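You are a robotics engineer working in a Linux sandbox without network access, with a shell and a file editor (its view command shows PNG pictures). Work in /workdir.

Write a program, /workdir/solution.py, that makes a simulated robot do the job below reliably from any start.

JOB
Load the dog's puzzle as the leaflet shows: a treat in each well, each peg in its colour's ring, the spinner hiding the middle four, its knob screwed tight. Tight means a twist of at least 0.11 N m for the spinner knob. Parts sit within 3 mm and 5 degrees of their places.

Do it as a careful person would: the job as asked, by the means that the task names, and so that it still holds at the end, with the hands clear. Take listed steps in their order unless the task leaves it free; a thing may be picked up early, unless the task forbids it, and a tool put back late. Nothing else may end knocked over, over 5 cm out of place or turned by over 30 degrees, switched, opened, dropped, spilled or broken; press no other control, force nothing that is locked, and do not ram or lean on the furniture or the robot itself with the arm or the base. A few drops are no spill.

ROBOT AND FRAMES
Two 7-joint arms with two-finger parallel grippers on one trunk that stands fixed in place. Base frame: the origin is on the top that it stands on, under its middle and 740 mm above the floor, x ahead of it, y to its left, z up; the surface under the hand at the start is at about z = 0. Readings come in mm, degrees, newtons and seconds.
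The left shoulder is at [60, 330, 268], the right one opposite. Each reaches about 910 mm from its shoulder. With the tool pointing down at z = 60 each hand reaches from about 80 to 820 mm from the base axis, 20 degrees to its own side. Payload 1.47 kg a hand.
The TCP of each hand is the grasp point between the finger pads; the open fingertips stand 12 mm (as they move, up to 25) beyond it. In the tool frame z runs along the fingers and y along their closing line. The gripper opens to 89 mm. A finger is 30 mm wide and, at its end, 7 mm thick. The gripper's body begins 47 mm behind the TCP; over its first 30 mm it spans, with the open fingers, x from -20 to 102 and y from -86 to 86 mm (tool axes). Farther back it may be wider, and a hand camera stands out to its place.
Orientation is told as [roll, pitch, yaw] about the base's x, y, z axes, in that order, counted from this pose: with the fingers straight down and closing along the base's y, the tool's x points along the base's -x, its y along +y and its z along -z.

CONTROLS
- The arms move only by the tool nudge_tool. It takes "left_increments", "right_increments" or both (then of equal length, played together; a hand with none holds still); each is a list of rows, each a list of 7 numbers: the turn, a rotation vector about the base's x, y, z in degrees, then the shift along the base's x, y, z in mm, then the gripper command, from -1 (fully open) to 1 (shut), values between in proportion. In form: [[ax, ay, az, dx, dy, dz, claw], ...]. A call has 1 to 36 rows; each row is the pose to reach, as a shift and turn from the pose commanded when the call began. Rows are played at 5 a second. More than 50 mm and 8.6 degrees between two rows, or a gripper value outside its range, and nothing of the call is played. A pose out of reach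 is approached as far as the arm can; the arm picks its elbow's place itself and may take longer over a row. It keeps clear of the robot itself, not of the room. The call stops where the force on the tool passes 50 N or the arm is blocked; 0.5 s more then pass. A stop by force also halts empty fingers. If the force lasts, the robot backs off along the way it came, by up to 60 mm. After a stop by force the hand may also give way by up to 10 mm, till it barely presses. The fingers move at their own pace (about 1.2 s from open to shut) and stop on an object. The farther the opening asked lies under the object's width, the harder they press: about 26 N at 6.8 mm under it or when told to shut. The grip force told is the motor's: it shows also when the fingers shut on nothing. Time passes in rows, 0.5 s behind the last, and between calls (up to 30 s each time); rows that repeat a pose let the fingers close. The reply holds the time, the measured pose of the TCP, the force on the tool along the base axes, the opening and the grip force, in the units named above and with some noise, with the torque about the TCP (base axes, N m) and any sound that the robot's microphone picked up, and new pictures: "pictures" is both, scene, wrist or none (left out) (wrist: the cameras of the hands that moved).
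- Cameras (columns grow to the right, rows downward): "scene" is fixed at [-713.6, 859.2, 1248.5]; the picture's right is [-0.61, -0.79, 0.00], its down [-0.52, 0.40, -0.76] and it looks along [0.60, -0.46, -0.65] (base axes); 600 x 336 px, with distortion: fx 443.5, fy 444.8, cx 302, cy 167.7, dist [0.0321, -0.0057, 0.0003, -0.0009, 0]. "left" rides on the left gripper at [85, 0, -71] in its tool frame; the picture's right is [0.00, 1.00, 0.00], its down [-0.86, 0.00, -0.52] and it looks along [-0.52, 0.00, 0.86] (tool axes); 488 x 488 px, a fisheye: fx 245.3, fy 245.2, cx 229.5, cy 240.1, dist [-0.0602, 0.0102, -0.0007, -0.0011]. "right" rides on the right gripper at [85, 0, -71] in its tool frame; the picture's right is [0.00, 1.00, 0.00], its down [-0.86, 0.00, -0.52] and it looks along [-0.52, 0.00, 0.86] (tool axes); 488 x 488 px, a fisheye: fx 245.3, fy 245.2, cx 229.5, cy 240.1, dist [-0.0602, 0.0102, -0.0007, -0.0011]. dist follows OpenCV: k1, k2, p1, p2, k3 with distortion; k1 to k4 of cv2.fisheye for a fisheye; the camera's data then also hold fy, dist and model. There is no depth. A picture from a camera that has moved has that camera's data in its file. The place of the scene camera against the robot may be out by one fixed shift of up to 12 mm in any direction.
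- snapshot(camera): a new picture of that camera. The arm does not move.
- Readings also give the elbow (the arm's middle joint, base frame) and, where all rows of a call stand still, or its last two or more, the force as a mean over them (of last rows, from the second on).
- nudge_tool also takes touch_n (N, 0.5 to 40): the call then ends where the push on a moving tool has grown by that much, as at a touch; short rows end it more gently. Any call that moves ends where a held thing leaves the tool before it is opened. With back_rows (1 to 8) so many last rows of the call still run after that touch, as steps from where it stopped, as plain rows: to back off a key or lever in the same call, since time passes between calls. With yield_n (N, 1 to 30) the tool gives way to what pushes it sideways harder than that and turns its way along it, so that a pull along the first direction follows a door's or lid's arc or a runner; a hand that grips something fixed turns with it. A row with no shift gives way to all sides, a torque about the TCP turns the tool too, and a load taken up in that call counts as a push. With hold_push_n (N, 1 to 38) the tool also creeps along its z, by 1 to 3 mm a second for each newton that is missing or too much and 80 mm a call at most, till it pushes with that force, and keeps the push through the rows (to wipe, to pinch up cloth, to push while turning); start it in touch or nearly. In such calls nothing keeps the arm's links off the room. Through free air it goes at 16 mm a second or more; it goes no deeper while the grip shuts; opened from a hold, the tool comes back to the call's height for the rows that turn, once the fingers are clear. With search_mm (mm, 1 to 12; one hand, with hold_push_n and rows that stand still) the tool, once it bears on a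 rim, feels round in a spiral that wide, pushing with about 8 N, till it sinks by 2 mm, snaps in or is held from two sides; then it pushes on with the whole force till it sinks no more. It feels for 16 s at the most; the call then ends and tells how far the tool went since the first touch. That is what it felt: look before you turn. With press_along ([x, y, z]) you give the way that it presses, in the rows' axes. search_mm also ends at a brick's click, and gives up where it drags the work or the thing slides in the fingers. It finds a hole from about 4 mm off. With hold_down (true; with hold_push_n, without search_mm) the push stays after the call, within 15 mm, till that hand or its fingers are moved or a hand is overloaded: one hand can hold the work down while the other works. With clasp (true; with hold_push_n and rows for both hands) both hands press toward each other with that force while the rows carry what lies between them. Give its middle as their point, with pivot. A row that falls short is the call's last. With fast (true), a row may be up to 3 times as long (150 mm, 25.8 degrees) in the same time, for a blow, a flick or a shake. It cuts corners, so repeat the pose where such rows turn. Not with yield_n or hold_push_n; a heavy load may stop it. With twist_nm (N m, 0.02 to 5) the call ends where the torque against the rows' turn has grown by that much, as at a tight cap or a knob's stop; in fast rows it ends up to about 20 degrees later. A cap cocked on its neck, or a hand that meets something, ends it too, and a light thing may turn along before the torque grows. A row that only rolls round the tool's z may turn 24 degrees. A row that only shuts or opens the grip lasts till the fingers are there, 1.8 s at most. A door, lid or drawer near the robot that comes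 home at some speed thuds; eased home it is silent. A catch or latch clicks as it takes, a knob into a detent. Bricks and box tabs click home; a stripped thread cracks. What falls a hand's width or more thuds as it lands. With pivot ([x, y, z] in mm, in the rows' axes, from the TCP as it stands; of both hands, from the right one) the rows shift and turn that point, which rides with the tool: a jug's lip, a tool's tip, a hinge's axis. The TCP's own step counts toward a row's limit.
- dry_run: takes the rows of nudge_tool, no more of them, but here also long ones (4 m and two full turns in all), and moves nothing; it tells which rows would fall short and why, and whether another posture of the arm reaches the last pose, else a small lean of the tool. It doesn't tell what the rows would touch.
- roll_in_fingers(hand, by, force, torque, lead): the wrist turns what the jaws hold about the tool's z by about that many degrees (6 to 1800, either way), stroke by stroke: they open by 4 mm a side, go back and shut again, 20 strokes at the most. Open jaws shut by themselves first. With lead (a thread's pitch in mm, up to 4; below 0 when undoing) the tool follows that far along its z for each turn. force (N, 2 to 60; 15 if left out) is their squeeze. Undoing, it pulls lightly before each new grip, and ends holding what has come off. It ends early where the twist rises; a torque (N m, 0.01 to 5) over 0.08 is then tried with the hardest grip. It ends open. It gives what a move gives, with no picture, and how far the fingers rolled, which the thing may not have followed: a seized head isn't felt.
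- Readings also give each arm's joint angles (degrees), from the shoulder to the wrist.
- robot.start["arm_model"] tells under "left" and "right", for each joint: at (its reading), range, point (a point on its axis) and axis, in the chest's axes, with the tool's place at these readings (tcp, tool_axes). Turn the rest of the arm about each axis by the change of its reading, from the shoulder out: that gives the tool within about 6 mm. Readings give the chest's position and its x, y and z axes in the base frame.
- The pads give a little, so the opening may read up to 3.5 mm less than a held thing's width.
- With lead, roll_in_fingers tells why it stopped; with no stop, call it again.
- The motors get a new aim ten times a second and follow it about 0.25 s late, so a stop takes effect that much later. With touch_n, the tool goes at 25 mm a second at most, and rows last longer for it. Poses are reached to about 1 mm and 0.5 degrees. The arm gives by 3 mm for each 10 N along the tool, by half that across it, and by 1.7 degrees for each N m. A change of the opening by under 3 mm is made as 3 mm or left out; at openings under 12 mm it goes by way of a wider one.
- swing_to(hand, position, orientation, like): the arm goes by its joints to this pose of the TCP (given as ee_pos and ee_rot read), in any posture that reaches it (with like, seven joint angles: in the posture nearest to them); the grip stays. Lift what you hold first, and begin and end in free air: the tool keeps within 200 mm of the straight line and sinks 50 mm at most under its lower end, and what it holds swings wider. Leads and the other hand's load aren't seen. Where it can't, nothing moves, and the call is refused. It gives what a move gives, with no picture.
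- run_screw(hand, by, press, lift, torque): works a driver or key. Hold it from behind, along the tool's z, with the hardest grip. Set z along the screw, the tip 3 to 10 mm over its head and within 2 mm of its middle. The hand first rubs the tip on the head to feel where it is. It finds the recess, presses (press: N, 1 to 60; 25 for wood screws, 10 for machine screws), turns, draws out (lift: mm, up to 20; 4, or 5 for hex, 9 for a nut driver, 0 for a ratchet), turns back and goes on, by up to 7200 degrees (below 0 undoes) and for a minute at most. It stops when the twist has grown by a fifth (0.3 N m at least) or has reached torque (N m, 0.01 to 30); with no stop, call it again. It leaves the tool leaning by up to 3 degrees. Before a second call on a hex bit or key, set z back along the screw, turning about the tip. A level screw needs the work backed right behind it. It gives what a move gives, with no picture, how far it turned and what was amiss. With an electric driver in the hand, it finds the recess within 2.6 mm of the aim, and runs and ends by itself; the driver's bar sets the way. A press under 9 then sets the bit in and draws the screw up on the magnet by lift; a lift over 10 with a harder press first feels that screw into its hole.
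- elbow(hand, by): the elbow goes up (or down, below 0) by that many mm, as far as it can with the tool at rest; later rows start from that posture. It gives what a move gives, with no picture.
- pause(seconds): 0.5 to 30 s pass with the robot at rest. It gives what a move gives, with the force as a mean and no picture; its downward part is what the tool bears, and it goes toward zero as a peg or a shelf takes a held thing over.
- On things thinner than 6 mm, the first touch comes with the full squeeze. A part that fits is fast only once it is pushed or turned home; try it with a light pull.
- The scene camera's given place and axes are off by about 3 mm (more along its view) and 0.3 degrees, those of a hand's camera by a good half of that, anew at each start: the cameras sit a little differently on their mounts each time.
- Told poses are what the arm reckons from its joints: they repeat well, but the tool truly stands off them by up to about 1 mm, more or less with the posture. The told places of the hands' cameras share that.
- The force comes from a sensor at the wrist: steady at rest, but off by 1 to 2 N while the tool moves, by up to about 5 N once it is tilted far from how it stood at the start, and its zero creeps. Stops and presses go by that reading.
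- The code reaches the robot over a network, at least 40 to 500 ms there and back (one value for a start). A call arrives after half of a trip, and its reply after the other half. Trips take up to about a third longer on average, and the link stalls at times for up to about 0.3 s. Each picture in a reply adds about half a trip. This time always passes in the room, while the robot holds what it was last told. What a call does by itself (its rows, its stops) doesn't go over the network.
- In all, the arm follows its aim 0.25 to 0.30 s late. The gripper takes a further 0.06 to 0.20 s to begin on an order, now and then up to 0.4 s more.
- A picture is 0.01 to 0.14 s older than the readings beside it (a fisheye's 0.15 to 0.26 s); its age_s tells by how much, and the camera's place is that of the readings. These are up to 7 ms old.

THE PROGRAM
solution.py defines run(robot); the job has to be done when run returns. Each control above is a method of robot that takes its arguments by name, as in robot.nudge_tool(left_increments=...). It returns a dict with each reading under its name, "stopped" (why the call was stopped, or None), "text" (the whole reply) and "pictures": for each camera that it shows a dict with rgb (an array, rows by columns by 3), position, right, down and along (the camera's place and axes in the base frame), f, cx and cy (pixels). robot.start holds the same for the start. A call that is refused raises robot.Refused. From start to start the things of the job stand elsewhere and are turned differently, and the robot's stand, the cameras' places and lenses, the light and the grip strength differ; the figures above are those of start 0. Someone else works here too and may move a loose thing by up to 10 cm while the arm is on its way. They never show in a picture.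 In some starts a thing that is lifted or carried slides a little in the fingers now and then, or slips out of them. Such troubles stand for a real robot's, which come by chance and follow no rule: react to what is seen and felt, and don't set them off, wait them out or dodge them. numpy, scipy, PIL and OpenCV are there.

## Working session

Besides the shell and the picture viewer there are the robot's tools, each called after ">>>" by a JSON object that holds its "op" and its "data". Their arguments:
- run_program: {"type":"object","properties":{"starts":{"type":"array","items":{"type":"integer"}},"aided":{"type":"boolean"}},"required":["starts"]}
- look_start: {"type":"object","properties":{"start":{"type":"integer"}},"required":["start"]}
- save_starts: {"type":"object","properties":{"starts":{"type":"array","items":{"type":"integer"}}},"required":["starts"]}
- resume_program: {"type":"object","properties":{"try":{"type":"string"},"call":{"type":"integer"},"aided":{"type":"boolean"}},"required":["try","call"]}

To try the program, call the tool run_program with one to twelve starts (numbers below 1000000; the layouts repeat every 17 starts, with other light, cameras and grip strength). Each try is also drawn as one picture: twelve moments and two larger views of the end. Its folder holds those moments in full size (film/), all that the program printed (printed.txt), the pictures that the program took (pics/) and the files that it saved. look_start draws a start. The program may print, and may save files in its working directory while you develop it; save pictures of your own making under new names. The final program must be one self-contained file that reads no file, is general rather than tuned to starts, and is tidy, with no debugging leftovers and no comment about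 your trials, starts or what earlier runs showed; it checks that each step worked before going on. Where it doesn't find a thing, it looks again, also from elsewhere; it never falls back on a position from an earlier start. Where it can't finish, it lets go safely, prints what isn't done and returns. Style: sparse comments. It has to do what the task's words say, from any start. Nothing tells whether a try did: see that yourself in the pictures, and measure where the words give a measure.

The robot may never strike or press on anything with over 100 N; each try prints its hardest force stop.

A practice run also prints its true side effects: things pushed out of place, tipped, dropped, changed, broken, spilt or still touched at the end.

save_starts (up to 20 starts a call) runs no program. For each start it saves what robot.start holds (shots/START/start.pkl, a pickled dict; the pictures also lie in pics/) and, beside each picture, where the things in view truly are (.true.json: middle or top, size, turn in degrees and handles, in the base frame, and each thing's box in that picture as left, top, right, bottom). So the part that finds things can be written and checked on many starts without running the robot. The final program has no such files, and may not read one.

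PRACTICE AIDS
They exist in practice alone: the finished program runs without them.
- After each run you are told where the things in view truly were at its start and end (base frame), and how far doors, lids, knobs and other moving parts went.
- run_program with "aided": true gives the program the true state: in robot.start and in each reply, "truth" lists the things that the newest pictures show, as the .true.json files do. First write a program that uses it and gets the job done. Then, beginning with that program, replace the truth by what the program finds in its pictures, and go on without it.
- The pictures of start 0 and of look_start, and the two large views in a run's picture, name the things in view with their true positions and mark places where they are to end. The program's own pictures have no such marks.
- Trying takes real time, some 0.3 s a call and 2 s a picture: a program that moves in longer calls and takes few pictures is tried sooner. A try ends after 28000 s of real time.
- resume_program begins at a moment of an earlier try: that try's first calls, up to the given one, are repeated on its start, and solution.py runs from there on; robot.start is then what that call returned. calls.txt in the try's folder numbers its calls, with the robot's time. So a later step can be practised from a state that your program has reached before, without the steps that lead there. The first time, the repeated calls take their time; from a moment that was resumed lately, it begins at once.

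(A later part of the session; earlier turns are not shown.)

```bash
cd /workdir && cat src/b_arm.py src/c_task.py src/z_debug.py build.sh
```

```text
# A stance is [x, y, z, yaw, tilt] of the TCP; a positive tilt leans the wrist toward the camera's side.
TRAVEL_Z = 145.0
FULL_OPENING = 89.0
FREE_RADIUS = 260.0


class Trouble(Exception):
    """A step did not work."""


def tool_pose(stance):
    return pose_of(stance[:3], turn('yz', [-stance[4], stance[3]]) @ TOOL_DOWN)


def at_height(stance, z):
    return np.r_[stance[:2], z, stance[3:]]


def line(a, b, step=40.0, swing=8.0):
    count = int(max(np.linalg.norm((b - a)[:3]) / step, np.linalg.norm((b - a)[3:]) / swing)) + 1
    return list(np.linspace(a, b, count + 1)[1:])


def gripper_spheres(opening):
    half, tip = opening / 2, fingertip(opening)
    pairs = [(11, half + 3.5, tip - 4, 4.5), (9, half + 6, tip - 22, 8), (6, half + 14, tip - 42, 14),
             (0, half + 24, -50, 18), (0, 25, -85, 38)]
    return np.array([(sx * x, sy * y, z, r) for x, y, z, r in pairs for sx, sy in SIGNS] +
                    [(50, 0, -85, 16), (84, 0, -68, 20), (0, 0, -130, 42), (0, 0, -190, 48), (0, 0, -247, 50)])


class Arm:
    def __init__(self, robot, name):
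        self.robot, self.name = robot, name
        self.side = 1 if name == 'left' else -1
        self.base = np.array([60.0, 330.0 * self.side])
        self.reply = robot.start
        self.aim = self.tool()
        self.asked_opening = FULL_OPENING
        self.mount = np.zeros(6)
        self.calibrated = self.parked = False

    def read(self, key):
        return np.array(self.reply[f'{self.name}_{key}'], float)

    def tool(self):
        return pose_of(self.read('ee_pos'), turn('xyz', self.read('ee_rot')) @ TOOL_DOWN)

    def bearing(self, xy):
        return np.degrees(np.arctan2(xy[1] - self.base[1], xy[0] - self.base[0]))

    def yaw_for(self, xy, roll):
        """The yaw at which the wrist is rolled this far (0 to 360) from the camera facing the arm's own foot."""
        return self.bearing(xy) + self.side * roll

    def roll_of(self, stance):
        return self.side * (stance[3] - self.bearing(stance))

    def stance(self):
        tool = self.tool()
        yaw = np.degrees(np.arctan2(-tool[0, 1], tool[1, 1]))
        near = self.yaw_for(tool[:2, 3], self.read('joint angles')[6] + 180)
        return np.r_[tool[:3, 3], near + wrap(yaw - near), np.degrees(np.arcsin(-tool[2, 0]))]

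    def wrist_reach(self, stance):
        """About how far the wrist is from the shoulder at this stance."""
        axis, outward = tool_pose(stance)[:3, 2], np.r_[heading(self.bearing(stance)), 0]
        across = outward - axis * (outward @ axis)
        return np.linalg.norm(stance[:3] - 247 * axis - 76 * across / np.linalg.norm(across) - np.r_[self.base, 268])

    def _rows(self, stances):
        claw = float(np.clip(1 - 2 * self.asked_opening / FULL_OPENING, -1, 1))
        return {f'{self.name}_increments': [
            [*Rotation.from_matrix(pose[:3, :3] @ self.aim[:3, :3].T).as_rotvec(degrees=True).tolist(),
             *(pose[:3, 3] - self.aim[:3, 3]).tolist(), claw] for pose in map(tool_pose, stances)]}

    def take(self, reply):
        self.reply, self.parked = reply, False
        self.aim = self.tool()

    def play(self, stances, picture=False, **options):
        """Plays the stances; tells whether the last one was reached."""
        for i in range(0, len(stances), 36):
            chunk = stances[i:i + 36]
            if picture and i + 36 >= len(stances):
                options['pictures'] = 'wrist'
            self.take(self.robot.nudge_tool(**self._rows(chunk), **options))
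            goal = tool_pose(chunk[-1])
            if self.reply['stopped'] or np.linalg.norm(goal[:3, 3] - self.aim[:3, 3]) > 4 \
                    or lean_of(goal.T @ self.aim) > 2.5 or abs(yaw_of(goal.T @ self.aim)) > 3:
                return False
        return True

    def move(self, goal, step=40.0, **options):
        return self.play(line(self.stance(), np.array(goal, float), step), **options)

    def settle(self, goal, within=0.25):
        """Goes to a nearby stance, and corrects until the reading agrees."""
        for _ in range(4):
            self.play(line(self.stance(), goal, 20) + [goal])
            if apart(self.stance(), goal) < within:
                break

    def grip(self, opening):
        self.asked_opening = opening
        self.play([self.stance()] * 2)
        return float(self.read('opening'))

    def view(self):
        if self.name not in self.reply['pictures']:
            self.reply = {**self.reply, 'pictures': self.robot.snapshot(camera=self.name)['pictures']}
        return View(self.reply['pictures'][self.name], self.mount, self.tool(), float(self.read('opening')))

    def route(self, goal):
        """Stances up to travelling height, across, clear of the arm's own foot, and to above the goal."""
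        start = self.stance()
        first, last = at_height(start, max(start[2], TRAVEL_Z)), at_height(goal, max(goal[2], TRAVEL_Z))
        if np.linalg.norm(last[:2] - first[:2]) < 25 and abs(last[3] - first[3]) < 25:
            return line(start, first) + line(first, last)

        def outward(stance):
            if apart(stance, self.base) >= FREE_RADIUS:
                return stance
            return np.r_[self.base + FREE_RADIUS * heading(self.bearing(stance)), stance[2:4], 0]
        a, b = outward(first), outward(last)
        across = line(a, b, 34, 6.5)
        for share, stance in zip(np.linspace(0, 1, len(across) + 1)[1:], across):
            stance[:2] = outward(stance)[:2]
            stance[3] = self.yaw_for(stance, self.roll_of(a) + share * (self.roll_of(b) - self.roll_of(a)))
        stops = [start, first, a, *across, last]
        return [s for p, q in zip(stops, stops[1:]) if np.abs(q - p).max() > 0.01 for s in line(p, q)] or [last]

    def can_reach(self, stances):
        picks = np.unique(np.linspace(0, len(stances) - 1, 30).round().astype(int))
        try:
            return 'short' not in self.robot.dry_run(**self._rows([stances[i] for i in picks]))['text']
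        except self.robot.Refused:
            return False

    def travel(self, goal):
        """Goes to above the goal."""
        path = self.route(goal)
        return self.play(path + [path[-1]])

    def raise_elbow(self):
        if abs(self.read('joint angles')[2]) > 45 and apart(self.stance(), self.base) > 230:
            try:
                self.take(self.robot.elbow(hand=self.name, by=300))
            except self.robot.Refused:
                pass

    def lookout(self, x, y, z=260.0):
        xy = np.array([x, y * self.side])
        return np.r_[xy, z, self.yaw_for(xy, max(20.0, -self.side * self.bearing(xy))), 0]

    def park(self):
        if not self.parked:
            goal = self.lookout(320, 450)
            self.raise_elbow()
            self.parked = self.travel(goal)


# For each kind of part: its width in the grip, and how far above its foot the fingertips reach down.
GRIPS = {'treat': (26.0, 7.0), 'spinner': (32.0, 10.0), 'knob': (30.5, 4.0), **{colour: (30.0, 27.0) for colour in COLOURS}}
LOOKOUTS = [(330, 330), (330, 110), (300, 520), (240, 60), (430, 400)]
TRIES = 6


class Puzzle:
    def __init__(self, robot):
        self.robot = robot
        self.arms = [Arm(robot, 'left'), Arm(robot, 'right')]
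        self.board = self.colours = None
        self.seen = {kind: [] for kind in GRIPS}
        self.fitted = {}

    # Seeing

    def fitted_shapes(self):
        return [(POST, self.board)] + [(SHAPES[kind], self.board @ pose) for kind, pose in self.fitted.items()]

    def see_board(self, view, held=(), focus=None):
        """Measures the board anew in this view; tells whether it was seen."""
        middle_open = 'spinner' not in self.fitted

        def refine(guess):
            others = [(POST, guess), *held] + [(SHAPES[kind], guess @ pose) for kind, pose in self.fitted.items()]
            return fit(board_shape(middle_open), guess, [view], (8, 8, 0.5, 0.1, 0.1, 4), others=others, focus=focus)
        pose, match = (None, 0) if self.board is None else refine(self.board)
        if match < 0.7:
            guess = spot_board(view, middle_open, held)
            if guess is not None:
                if self.board is not None and abs(wrap(yaw_of(guess) - yaw_of(self.board))) > 90:
                    guess = guess @ upright((0, 0), 0, 180)
                pose, match = max((pose, match), refine(guess), key=lambda result: result[1])
        if match < 0.55:
            return False
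        anchor = np.r_[(0, 0) if focus is None else focus, BOARD_TOP]
        yaw = yaw_of(pose)
        self.board = upright((apply(pose, anchor) - turn('z', yaw) @ anchor)[:2], 0, yaw)
        return True

    def note(self, view):
        """Remembers the loose parts in this view, and gives them."""
        found = {kind: spot_part(view, kind) for kind in GRIPS if kind != 'treat' and kind not in self.fitted}
        found['treat'] = [pose for pose in spot_treats(view, self.board) if pose[2, 3] != PIT_FLOOR]
        for kind, poses in found.items():
            for pose in poses:
                self.forget(kind, pose)
                self.seen[kind].append(pose)
        return found

    def forget(self, kind, pose):
        self.seen[kind] = [p for p in self.seen[kind] if apart(p[:2, 3], pose[:2, 3]) > 22]

    def survey(self, enough):
        """Looks over the table from one place after another until enough() holds."""
        for x, y in LOOKOUTS:
            for arm in self.arms:
                if enough():
                    return
                self.clear_way(arm)
                goal = arm.lookout(x, y)
                if arm.travel(goal):
                    view = arm.view()
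                    self.see_board(view)
                    self.note(view)

    def calibrate(self, arm):
        """Finds how the hand's camera sits, by looking at the board from three sides."""
        self.clear_way(arm)
        views = []
        for roll, z in ((40, 190), (100, TRAVEL_Z), (170, TRAVEL_Z), (240, TRAVEL_Z)):
            middle = self.board[:2, 3]
            yaw = arm.yaw_for(middle, roll)
            if arm.travel(np.r_[middle + 25 * heading(yaw), z, yaw, 0]):
                before, view = self.board, arm.view()
                if self.see_board(view):
                    views = views + [view] if apart(before[:2, 3], self.board[:2, 3]) < 9 else [view]
                    self.note(view)
        if len(views) >= 3:
            mount, match = calibrate(views, self.board, 'spinner' not in self.fitted)
            if match > 0.6:
                arm.mount, arm.calibrated = mount, True
                self.colours = self.colours or ring_colours(views, self.board)

    # Choosing stances

    def clear_way(self, arm):
        for other in self.arms:
            if other is not arm:
                other.park()

    def crowding(self, stance, opening, ignore=None, over_board=False):
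        """A penalty that grows as the hand comes near anything."""
        spheres = gripper_spheres(opening)
        centres, radii = apply(tool_pose(stance), spheres[:, :3]), spheres[:, 3]
        columns = [(*arm.base, 76, 330) for arm in self.arms] + [(0, 0, 62, 999), (*self.board[:2, 3], 6, POST_TOP)]
        parts = [(kind, pose) for kind, poses in self.seen.items() for pose in poses] + \
                [(kind, self.board @ pose) for kind, pose in self.fitted.items()]
        for kind, pose in parts:
            if ignore is None or apart(pose[:2, 3], ignore) > 15:
                tiers = {'treat': [(13, 16)], 'knob': [(16, 19)], 'spinner': [(72, 7), (16, 28)]}.get(kind, [(23, 18), (15, 51)])
                columns += [(*pose[:2, 3], radius, pose[2, 3] + top) for radius, top in tiers]
        gaps = [np.min(np.hypot(np.maximum(np.hypot(*(centres[:, :2] - (x, y)).T) - radius, 0),
                                np.maximum(centres[:, 2] - top, 0)) - radii) for x, y, radius, top in columns]
        if not over_board:
            outside = abs(apply(np.linalg.inv(self.board), centres)) - np.r_[BOARD_HALF, BOARD_TOP]
            gaps.append(np.min(np.linalg.norm(np.maximum(outside, 0), axis=1) - radii))
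        # The leaflet leans back behind the parts.
        foot = max(530.0, stance[0] + 45)
        gaps.append(np.min((foot + 0.5 * centres[:, 2] - centres[:, 0]) * 0.89 - radii))
        return float(np.sum(np.maximum(15 - np.array(gaps), 0) ** 2) / 10)

    def strain(self, arm, stance):
        """A penalty for stances at the limits of the arm or far from where it is."""
        reach = [arm.wrist_reach(stance), arm.wrist_reach(at_height(stance, TRAVEL_Z))]
        roll = arm.roll_of(stance)
        return max(0, max(reach) - 615) + max(0, 150 - min(reach)) + 0.3 * max(0, abs(roll - 180) - 145) + \
            0.01 * abs(roll - arm.roll_of(arm.stance()))

    @staticmethod
    def grasp_stance(kind, pose, yaw, tilt):
        width, low = GRIPS[kind]
        low = max(low, 2 + 14 * np.sin(np.radians(tilt)))
        depth = (SHAPES[kind].height - low) / 2
        pad = tool_pose([0, 0, 0, yaw, tilt])[:3, 2] * (fingertip(width) - depth)
        return np.r_[pose[:3, 3] + [0, 0, low + depth] - pad, yaw, tilt]

    @staticmethod
    def snap_yaw(kind, pose, yaw):
        """The nearest yaw at which each pad meets two lobes of the knob."""
        return yaw + wrap(yaw_of(pose) + 22.5 - yaw, 45) if kind == 'knob' else yaw

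    def grasps(self, kind, pose, target):
        """(penalty, arm, stance) for the ways to take a part, the best first."""
        xy, options = pose[:2, 3], []
        for arm in self.arms:
            radius = apart(xy, arm.base)
            tilt = 0.0 if radius > 222 else min(4 + (222 - radius) * 0.19, 27.0)
            detour = 25 * (apart(target, arm.base) > 690) + 10 * (not arm.calibrated) + 0.3 * tilt + \
                0.1 * max(0, -arm.side * xy[1] - 120)
            for roll in (range(20, 341, 10) if tilt == 0 else range(165, 196, 15)):
                stance = self.grasp_stance(kind, pose, self.snap_yaw(kind, pose, arm.yaw_for(xy, roll)), tilt)
                options.append((detour + self.strain(arm, stance) + self.crowding(stance, GRIPS[kind][0] + 16, xy), arm, stance))
        return sorted(options, key=lambda option: option[0])

    def approach(self, options):
        """Travels to above the first of these stances that the arm can reach."""
        tried = []
        for _, arm, stance in options:
            if len(tried) >= 8:
                break
            if any(a is arm and abs(yaw - stance[3]) < 14 for a, yaw in tried):
                continue
            tried.append((arm, stance[3]))
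            self.clear_way(arm)
            arm.raise_elbow()
            path = arm.route(stance)
            if arm.can_reach(path + line(path[-1], stance)) and arm.travel(stance):
                return arm, stance
        raise Trouble('no way to reach it')

    # Taking a part

    def pick(self, kind, target):
        """Takes a part of this kind and lifts it. Gives the arm, and the part's pose in the tool's frame."""
        self.survey(lambda: self.seen[kind])
        if not self.seen[kind]:
            raise Trouble('not found')
        pose = self.seen[kind][-1]
        if kind == 'treat':
            pose = max(self.seen[kind], key=lambda p: min(apart(p[:2, 3], arm.base) for arm in self.arms))
        shape, (width, _) = SHAPES[kind], GRIPS[kind]
        for _ in range(4):
            options = self.grasps(kind, pose, target)
            if not options[0][1].calibrated:
                self.calibrate(options[0][1])
            for arm in self.arms:
                arm.asked_opening = width + 24
            arm, stance = self.approach(options)
            far = arm.view()
            self.forget(kind, pose)
            found = self.note(far)[kind]
            if not found:
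                raise Trouble('not where it was')
            expected, pose = pose, min(found, key=lambda p: apart(p[:2, 3], pose[:2, 3]))
            if apart(expected[:2, 3], pose[:2, 3]) < 15:
                break
        else:
            raise Trouble('it keeps moving')
        spin = 20 * (kind in SYMMETRY)
        stance = self.grasp_stance(kind, pose, stance[3], stance[4])
        rise = shape.height - GRIPS[kind][1] + 12
        arm.move(at_height(stance, stance[2] + rise))
        near = arm.view()
        self.forget(kind, pose)
        if kind == 'treat':
            pose = fit(shape, pose, [far, near], (5, 5, 5, 0, 0, 0))[0]
            pose[2, 3] = min((0.0, TRAY_FLOOR, BOARD_TOP), key=lambda z: abs(z - pose[2, 3]))
        pose, match = fit(shape, pose, [near], (5, 5, 0, 0, 0, spin))
        if match < 0.5:
            self.note(near)
            raise Trouble('not where it was')
        stance = self.grasp_stance(kind, pose, self.snap_yaw(kind, pose, stance[3]), stance[4])
        arm.asked_opening = width + 14
        arm.settle(at_height(stance, stance[2] + rise - 4), 0.6)
        arm.move(stance, 5, touch_n=5)
        if arm.stance()[2] > stance[2] + 2.5:
            self.seen[kind].append(pose)
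            raise Trouble('the fingers met something')
        opening = arm.grip(0)
        view = arm.view()
        held, match = fit(shape, pose, [view], (3, 3, 0, 0, 0, spin), (5, 3, 2))
        if abs(opening - width + 1.5) > 4 or match < 0.4:
            arm.grip(width + 14)
            self.seen[kind].append(pose)
            raise Trouble('no good grip')
        return arm, np.linalg.inv(view.tool) @ held

    def holding(self, arm, kind):
        return abs(arm.read('opening') - GRIPS[kind][0] + 1.5) < 5

    def see_held(self, view, kind, held):
        """The held part's pose in the tool's frame, measured anew."""
        frame = turn('z', yaw_of(view.tool @ pose_of((0, 0, 0), TOOL_DOWN)))
        pose, match = fit(SHAPES[kind], view.tool @ held, [view], (3, 0.5, 0, 0, 0, 5 * (kind in SYMMETRY)), (5, 3, 2), frame=frame)
        return np.linalg.inv(view.tool) @ pose

    # Putting a part in its place

    def site(self, spot, z):
        return apply(self.board, np.r_[spot, z])

    @staticmethod
    def placing_stance(held, point, yaw):
        """The stance at which the held part stands upright with its foot at this point."""
        tilt = np.degrees(np.arctan2(-held[0, 2], -held[2, 2]))
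        return np.r_[point - tool_pose([0, 0, 0, yaw, tilt])[:3, :3] @ held[:3, 3], yaw, tilt]

    def spinner_yaw(self, held, yaw):
        """The nearest yaw of the hand at which the spinner's leaves lie over the wells."""
        return yaw + wrap(yaw_of(self.board) - yaw_of(tool_pose(self.placing_stance(held, np.zeros(3), yaw)) @ held), 90)

    def bring(self, arm, kind, held, spot, hover, seat):
        """Carries the part to above its place on the board. Gives its pose in the tool's frame."""
        for _ in range(4):
            point, options = self.site(spot, seat), []
            rolls = range(20, 341, 10) if kind != 'knob' else [180 - arm.side * -150]
            for roll in rolls:
                yaw = arm.yaw_for(point, roll)
                stance = self.placing_stance(held, point, self.spinner_yaw(held, yaw) if kind == 'spinner' else yaw)
                eye = apply(tool_pose(stance), [85, 0, -71])
                blind = 0.03 * apart(eye, self.board[:2, 3])
                options.append((self.strain(arm, stance) + self.crowding(stance, GRIPS[kind][0] + 12, point, True) + blind, arm, stance))
            try:
                stance = self.approach(sorted(options, key=lambda option: option[0]))[1]
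            finally:
                if not self.holding(arm, kind):
                    raise Trouble('it slipped out')
            view = arm.view()
            held = self.see_held(view, kind, held)
            if not self.see_board(view, [(SHAPES[kind], view.tool @ held)]):
                self.board = None
                raise Trouble('the board is not in sight')
            if apart(point, self.site(spot, seat)) < 15:
                break
        return self.align(arm, kind, held, spot, hover)

    def align(self, arm, kind, held, spot, z):
        """Centres the part over its place with its foot at this height, by what the camera sees of both."""
        def goal():
            yaw = arm.stance()[3]
            return self.placing_stance(held, self.site(spot, z), self.spinner_yaw(held, yaw) if kind == 'spinner' else yaw)
        for _ in range(3):
            stance = goal()
            arm.play(line(arm.stance(), stance, 25) + [stance])
            if not self.holding(arm, kind):
                raise Trouble('it slipped out')
            view = arm.view()
            held = self.see_held(view, kind, held)
            if not self.see_board(view, [(SHAPES[kind], view.tool @ held)], spot):
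                raise Trouble('the board is not in sight')
            if apart(goal(), arm.stance()) < 2.5:
                break
        if apart(goal(), arm.stance()) > 0.25:
            arm.settle(goal())
        return held

    def lower(self, arm, held, spot, z, force):
        """Lowers the part until its foot is at this height or it touches; gives the height of its foot."""
        arm.move(self.placing_stance(held, self.site(spot, z), arm.stance()[3]), 3, touch_n=force)
        return (arm.tool() @ held)[2, 3]

    def let_go(self, arm, kind):
        arm.grip(GRIPS[kind][0] + 12)
        arm.move(at_height(arm.stance(), TRAVEL_Z))

    def put_treat(self, well):
        arm, held = self.pick('treat', self.site(well, 0))
        held = self.bring(arm, 'treat', held, well, BOARD_TOP + 6, BOARD_TOP - 6)
        stance = arm.stance()
        tips = apply(tool_pose(stance), [(x, 0, fingertip(26)) for x in (-14, 14)])[:, 2].min()
        self.lower(arm, held, well, (arm.tool() @ held)[2, 3] - (tips - BOARD_TOP - 0.5), 2)
        self.let_go(arm, 'treat')
        if not self.treat_in(arm.view(), well):
            raise Trouble('the treat is not in its well')

    def treat_in(self, view, well):
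        self.see_board(view)
        return any(pose[2, 3] == PIT_FLOOR and apart(pose[:2, 3], self.site(well, 0)) < 6 for pose in spot_treats(view, self.board))

    def put_on(self, kind, spot, mouth, seat):
        arm, held = self.pick(kind, self.site(spot, 0))
        held = self.bring(arm, kind, held, spot, mouth + 6, seat)
        for _ in range(4):
            if self.lower(arm, held, spot, seat - 2, 4) < seat + 2:
                break
            held = self.align(arm, kind, held, spot, mouth + 3)
        else:
            raise Trouble('it does not go in')
        self.fitted[kind] = np.linalg.inv(self.board) @ arm.tool() @ held
        self.seen[kind] = []
        self.let_go(arm, kind)
        arm.view()

    def put_knob(self):
        spot = np.zeros(2)
        arm, held = self.pick('knob', self.site(spot, 0))
        held = self.bring(arm, 'knob', held, spot, POST_TOP + 5, POST_SHOULDER)
        self.lower(arm, held, spot, POST_TOP - 6, 3)
        arm.view()
        start = arm.stance()
        for k in range(5):
            arm.play(line(arm.stance(), arm.stance() - [0, 0, 0, 58, 0], swing=12), hold_push_n=4, twist_nm=0.1)
        arm.view()
        for _ in range(3):
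            arm.take(self.robot.roll_in_fingers(hand=arm.name, by=1800, force=15, torque=0.15, lead=1.5))
            print(arm.reply['text'])
            if 'twist' in arm.reply['text']:
                break
        self.fitted['knob'] = upright(spot, POST_SHOULDER)
        self.let_go(arm, 'knob')
        arm.view()

    def work(self):
        self.survey(lambda: self.board is not None and len(self.seen['treat']) >= 8 and all(self.seen.values()))
        for well in MIDDLE_WELLS:
            self.put_treat(well)
        self.put_on('spinner', np.zeros(2), POST_TOP, BOARD_TOP)
        self.put_knob()
        for well in CORNER_WELLS:
            self.put_treat(well)
        for colour in COLOURS:
            self.put_on(colour, CORNER_WELLS[self.colours.index(colour)], BOARD_TOP, LEDGE)


def run(robot):
    Puzzle(robot).work()


import pickle as _pk, sys as _sys, traceback as _tb
np.set_printoptions(precision=2, suppress=True, linewidth=200)
class _Rec:
    def __init__(s, robot):
        s.r, s.log, s.Refused, s.start, s.n = robot, [('start', None, robot.start)], robot.Refused, robot.start, 0
    def __getattr__(s, name):
        def call(**k):
            s.n += 1
            who = '<'.join(f.name for f in _tb.extract_stack()[-2:-8:-1] if f.name not in ('work', 'run', 'play', '<lambda>', 'attempt', '_run0'))
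            try: R = getattr(s.r, name)(**k)
            except s.Refused as e:
                s.log.append((name, k, str(e))); print(f'#{s.n} REFUSED', name, e); raise
            s.log.append((name, k, R))
            h = 'left' if 'left_increments' in k or k.get('hand') == 'left' or k.get('camera') == 'left' else 'right'
            o = {a: b for a, b in k.items() if 'incr' not in a and a != 'hand'}
            if name == 'dry_run':
                if 'short' in R['text']: print(f'#{s.n} dry', R['text'][:200])
            elif name != 'snapshot':
                ex = [f'{a}: {b}' for a, b in R.items() if not a.startswith(('left_', 'right_', 'chest', 'text', 'pictures', 'truth', 'stopped')) and a != 't' and 'allow' not in a]
                print(f"#{s.n} t{R['t']} {h[0]} {who} {o or ''} p{R[h+'_ee_pos']} r{R[h+'_ee_rot']} F{R[h+'_force']} T{R[h+'_ft_torque'][2]} w{R[h+'_opening']}/{R[h+'_gripper_force']} J3={R[h+'_joint angles'][2]}", (R['stopped'] or '')[:90], *ex)
            return R
        return call
_fit0, _cal0 = fit, calibrate
def fit(shape, pose, views, spread, *a, **k):
    p, m = _fit0(shape, pose, views, spread, *a, **k)
    who = _sys._getframe(1).f_code.co_name
    if not who.startswith('spot_'):
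        nm = [n for n, s in SHAPES.items() if s is shape] or ['board']
        print(f'   fit {who} {nm[0]} {p[:3, 3]} yaw {yaw_of(p):.1f} lean {lean_of(p):.1f} d{p[:3, 3] - pose[:3, 3]} m{m:.2f}')
    return p, m
def calibrate(*a):
    r = _cal0(*a); print('   calibrate', r); return r
_run0 = run
def run(robot):
    rec = _Rec(robot)
    try: _run0(rec)
    except Exception: _tb.print_exc(file=_sys.stdout)
    finally:
        if not getattr(robot, 'replay', False):
            for n, k, R in rec.log:
                if isinstance(R, dict):
                    for p in R.get('pictures', {}).values(): p['rgb'] = None if getattr(rec, 'small', False) else p['rgb']
            _pk.dump(rec.log, open('log.pkl', 'wb'))
#!/bin/bash
cd /workdir
cat src/a_vision.py src/b_arm.py src/c_task.py > solution.py
[ "$1" = final ] || cat src/z_debug.py >> solution.py
python3 -c "import ast;ast.parse(open('solution.py').read())"
```

```bash
cd /workdir && cat dev/util.py dev/mont.py dev/t6.py dev/t8.py; ls runs shots; ls runs/005_start9; cat shots/0/pics/000_left.true.json | head -60
```

```text
import sys,json,pickle,time,glob,os
sys.path.insert(0,'/workdir/dev')
from mont import mont
import numpy as np, cv2
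np.set_printoptions(precision=2,suppress=True,linewidth=170)
def overlay(V, view, things, box=None, scale=2, mask=True):
    im=np.clip(view.rgb,0,255).astype(np.uint8)
    if mask: im=np.where(view.clear[...,None]>0,im,(im*0.6+[60,0,60]).astype(np.uint8))
    im=cv2.resize(im,None,fx=scale,fy=scale,interpolation=cv2.INTER_CUBIC)
    for shape,pose in things:
        for pts,n,c,i in shape.contours(view,pose):
            for q in view.project(V.apply(pose,pts)): cv2.circle(im,tuple(np.round((q+.5)*scale-.5).astype(int)),0 if scale<3 else 1,(0,255,255),-1)
    if box: im=im[int(box[1]*scale):int(box[3]*scale),int(box[0]*scale):int(box[2]*scale)]
    return im
import numpy as np, cv2
def mont(ims, n, path, scale=1):
    ims=[cv2.resize(np.ascontiguousarray(i),None,fx=scale,fy=scale,interpolation=cv2.INTER_CUBIC if scale>1 else cv2.INTER_AREA) if scale!=1 else i for i in ims]
    while len(ims)%n: ims.append(np.zeros_like(ims[0]))
    M=np.vstack([np.hstack(ims[i:i+n]) for i in range(0,len(ims),n)])
    cv2.imwrite(path,M[:,:,::-1])
from util import *
sys.path.insert(0,'src'); import a_vision as V
for s in range(17):
    D=pickle.load(open(f'shots/{s}/start.pkl','rb'))
    for h in('left','right'):
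        t0=time.time()
        v=V.View(D['pictures'][h],np.zeros(6),V.pose_of(D[h+'_ee_pos'],V.turn('xyz',D[h+'_ee_rot'])@V.TOOL_DOWN),D[h+'_opening'])
        T=json.load(open(f'shots/{s}/pics/000_{h}.true.json'))['things']
        def err(p,name): return min(V.apart(p[:2,3],t['centre']) for t in T if name in t['name'])
        b=V.spot_board(v,True); out=f'{s}{h[0]} B '+('-' if b is None else f"{err(b,'board'):.0f} "+''.join(c[0] for c in V.ring_colours([v],b)))
        tr=[err(p,'dog treat') for p in V.spot_treats(v,b)]; out+=f' T{len(tr)} {max(tr+[0]):.0f}'
        for k in V.COLOURS+('knob','spinner'):
            out+=f' {k[0]}:'+','.join(f"{err(p,dict(knob='knob',spinner='clover').get(k,'peg')):.0f}" for p in V.spot_part(v,k))
        print(out,f'{time.time()-t0:.1f}s')
from util import *
sys.path.insert(0,'src'); import a_vision as V
for s in (5,16,1):
    D=pickle.load(open(f'shots/{s}/start.pkl','rb')); h='left'
    v=V.View(D['pictures'][h],np.zeros(6),V.pose_of(D[h+'_ee_pos'],V.turn('xyz',D[h+'_ee_rot'])@V.TOOL_DOWN),D[h+'_opening'])
    n=0
    for c,blob in v.blobs('filling'):
        xy=v.on_level(c,20)[:2]
        if not(150<xy[0]<330 and 200<xy[1]<500) or n>2: continue
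        n+=1
        size=cv2.contourArea(v.project(V.circle(7.1,20,xy)).astype(np.float32))
        core,rim,ar=V.circle(2.5,20,xy),V.circle(10,20,xy),V.circle(26,12,xy)
        print(s,xy,blob.sum()/size,[np.median(v.sample(v.hue,v.project(l))) for l in(core,rim)],v.share('biscuit',rim),v.share('biscuit',ar))
runs:
002_start12
003_start13
004_start11
005_start9

shots:
0
1
10
11
12
13
14
15
16
2
3
4
5
6
7
8
9
calls.txt
film
film.png
pics
printed.txt
solution.py
{"time_s": 0.0, "things": [{"name": "dog puzzle board", "centre": [252.0, 41.0, 39.0], "size": [310.0, 190.0, 77.0], "yaw": -49.0, "tilt": 0, "foot_top_z": [0.0, 77.0], "box": [-24, -17, 186, 191]}, {"name": "dog treat", "centre": [284.0, 495.0, 12.0], "size": [26.0, 26.0, 16.0], "yaw": -109.0, "tilt": 0, "foot_top_z": [4.0, 20.0], "box": [354, 58, 381, 84]}, {"name": "dog treat", "centre": [262.0, 444.0, 12.0], "size": [26.0, 26.0, 16.0], "yaw": -109.0, "tilt": 0, "foot_top_z": [4.0, 20.0], "box": [324, 37, 352, 61]}, {"name": "dog treat", "centre": [247.0, 389.0, 12.0], "size": [26.0, 26.0, 16.0], "yaw": -109.0, "tilt": 0, "foot_top_z": [4.0, 20.0], "box": [286, 21, 314, 43]}, {"name": "dog treat", "centre": [224.0, 334.0, 12.0], "size": [26.0, 26.0, 16.0], "yaw": -109.0, "tilt": 0, "foot_top_z": [4.0, 20.0], "box": [248, 5, 271, 24]}, {"name": "dog treat", "centre": [338.0, 474.0, 12.0], "size": [26.0, 26.0, 16.0], "yaw": -109.0, "tilt": 0, "foot_top_z": [4.0, 20.0], "box": [343, 88, 368, 111]}, {"name": "dog treat", "centre": [317.0, 424.0, 12.0], "size": [26.0, 26.0, 16.0], "yaw": -109.0, "tilt": 0, "foot_top_z": [4.0, 20.0], "box": [312, 68, 337, 91]}, {"name": "dog treat", "centre": [301.0, 371.0, 12.0], "size": [26.0, 26.0, 16.0], "yaw": -109.0, "tilt": 0, "foot_top_z": [4.0, 20.0], "box": [275, 53, 300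, 74]}, {"name": "dog treat", "centre": [280.0, 316.0, 12.0], "size": [26.0, 26.0, 16.0], "yaw": -109.0, "tilt": 0, "foot_top_z": [4.0, 20.0], "box": [235, 37, 257, 56]}, {"name": "puzzle peg", "centre": [464.0, -251.0, 26.0], "size": [46.0, 46.0, 51.0], "yaw": 29.0, "tilt": 0, "foot_top_z": [0.0, 51.0], "box": [-21, 186, 2, 214]}, {"name": "puzzle peg", "centre": [452.0, -402.0, 26.0], "size": [46.0, 46.0, 51.0], "yaw": 115.0, "tilt": 0, "foot_top_z": [0.0, 51.0], "box": [-29, 191, -23, 209]}, {"name": "puzzle peg", "centre": [484.0, -85.0, 26.0], "size": [46.0, 46.0, 51.0], "yaw": -34.0, "tilt": 0, "foot_top_z": [0.0, 51.0], "box": [16, 186, 44, 217]}, {"name": "puzzle peg", "centre": [278.0, -251.0, 26.0], "size": [46.0, 46.0, 51.0], "yaw": 19.0, "tilt": 0, "foot_top_z": [0.0, 51.0]}, {"name": "clover spinner", "centre": [599.0, 268.0, 14.0], "size": [119.0, 119.0, 28.0], "yaw": -105.0, "tilt": 0, "foot_top_z": [0.0, 28.0], "box": [174, 214, 253, 284]}, {"name": "spinner knob", "centre": [113.0, -229.0, 10.0], "size": [32.0, 32.0, 19.0], "yaw": 98.0, "tilt": 0, "foot_top_z": [0.0, 19.0]}, {"name": "leaflet", "centre": [651.0, -55.0, 133.0], "size": [420.0, 193.0, 265.0], "yaw": -84.0, "tilt": 0, "foot_top_z": [0.0, 265.0], "box": [-30, 216, 179, 430]}]}
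```

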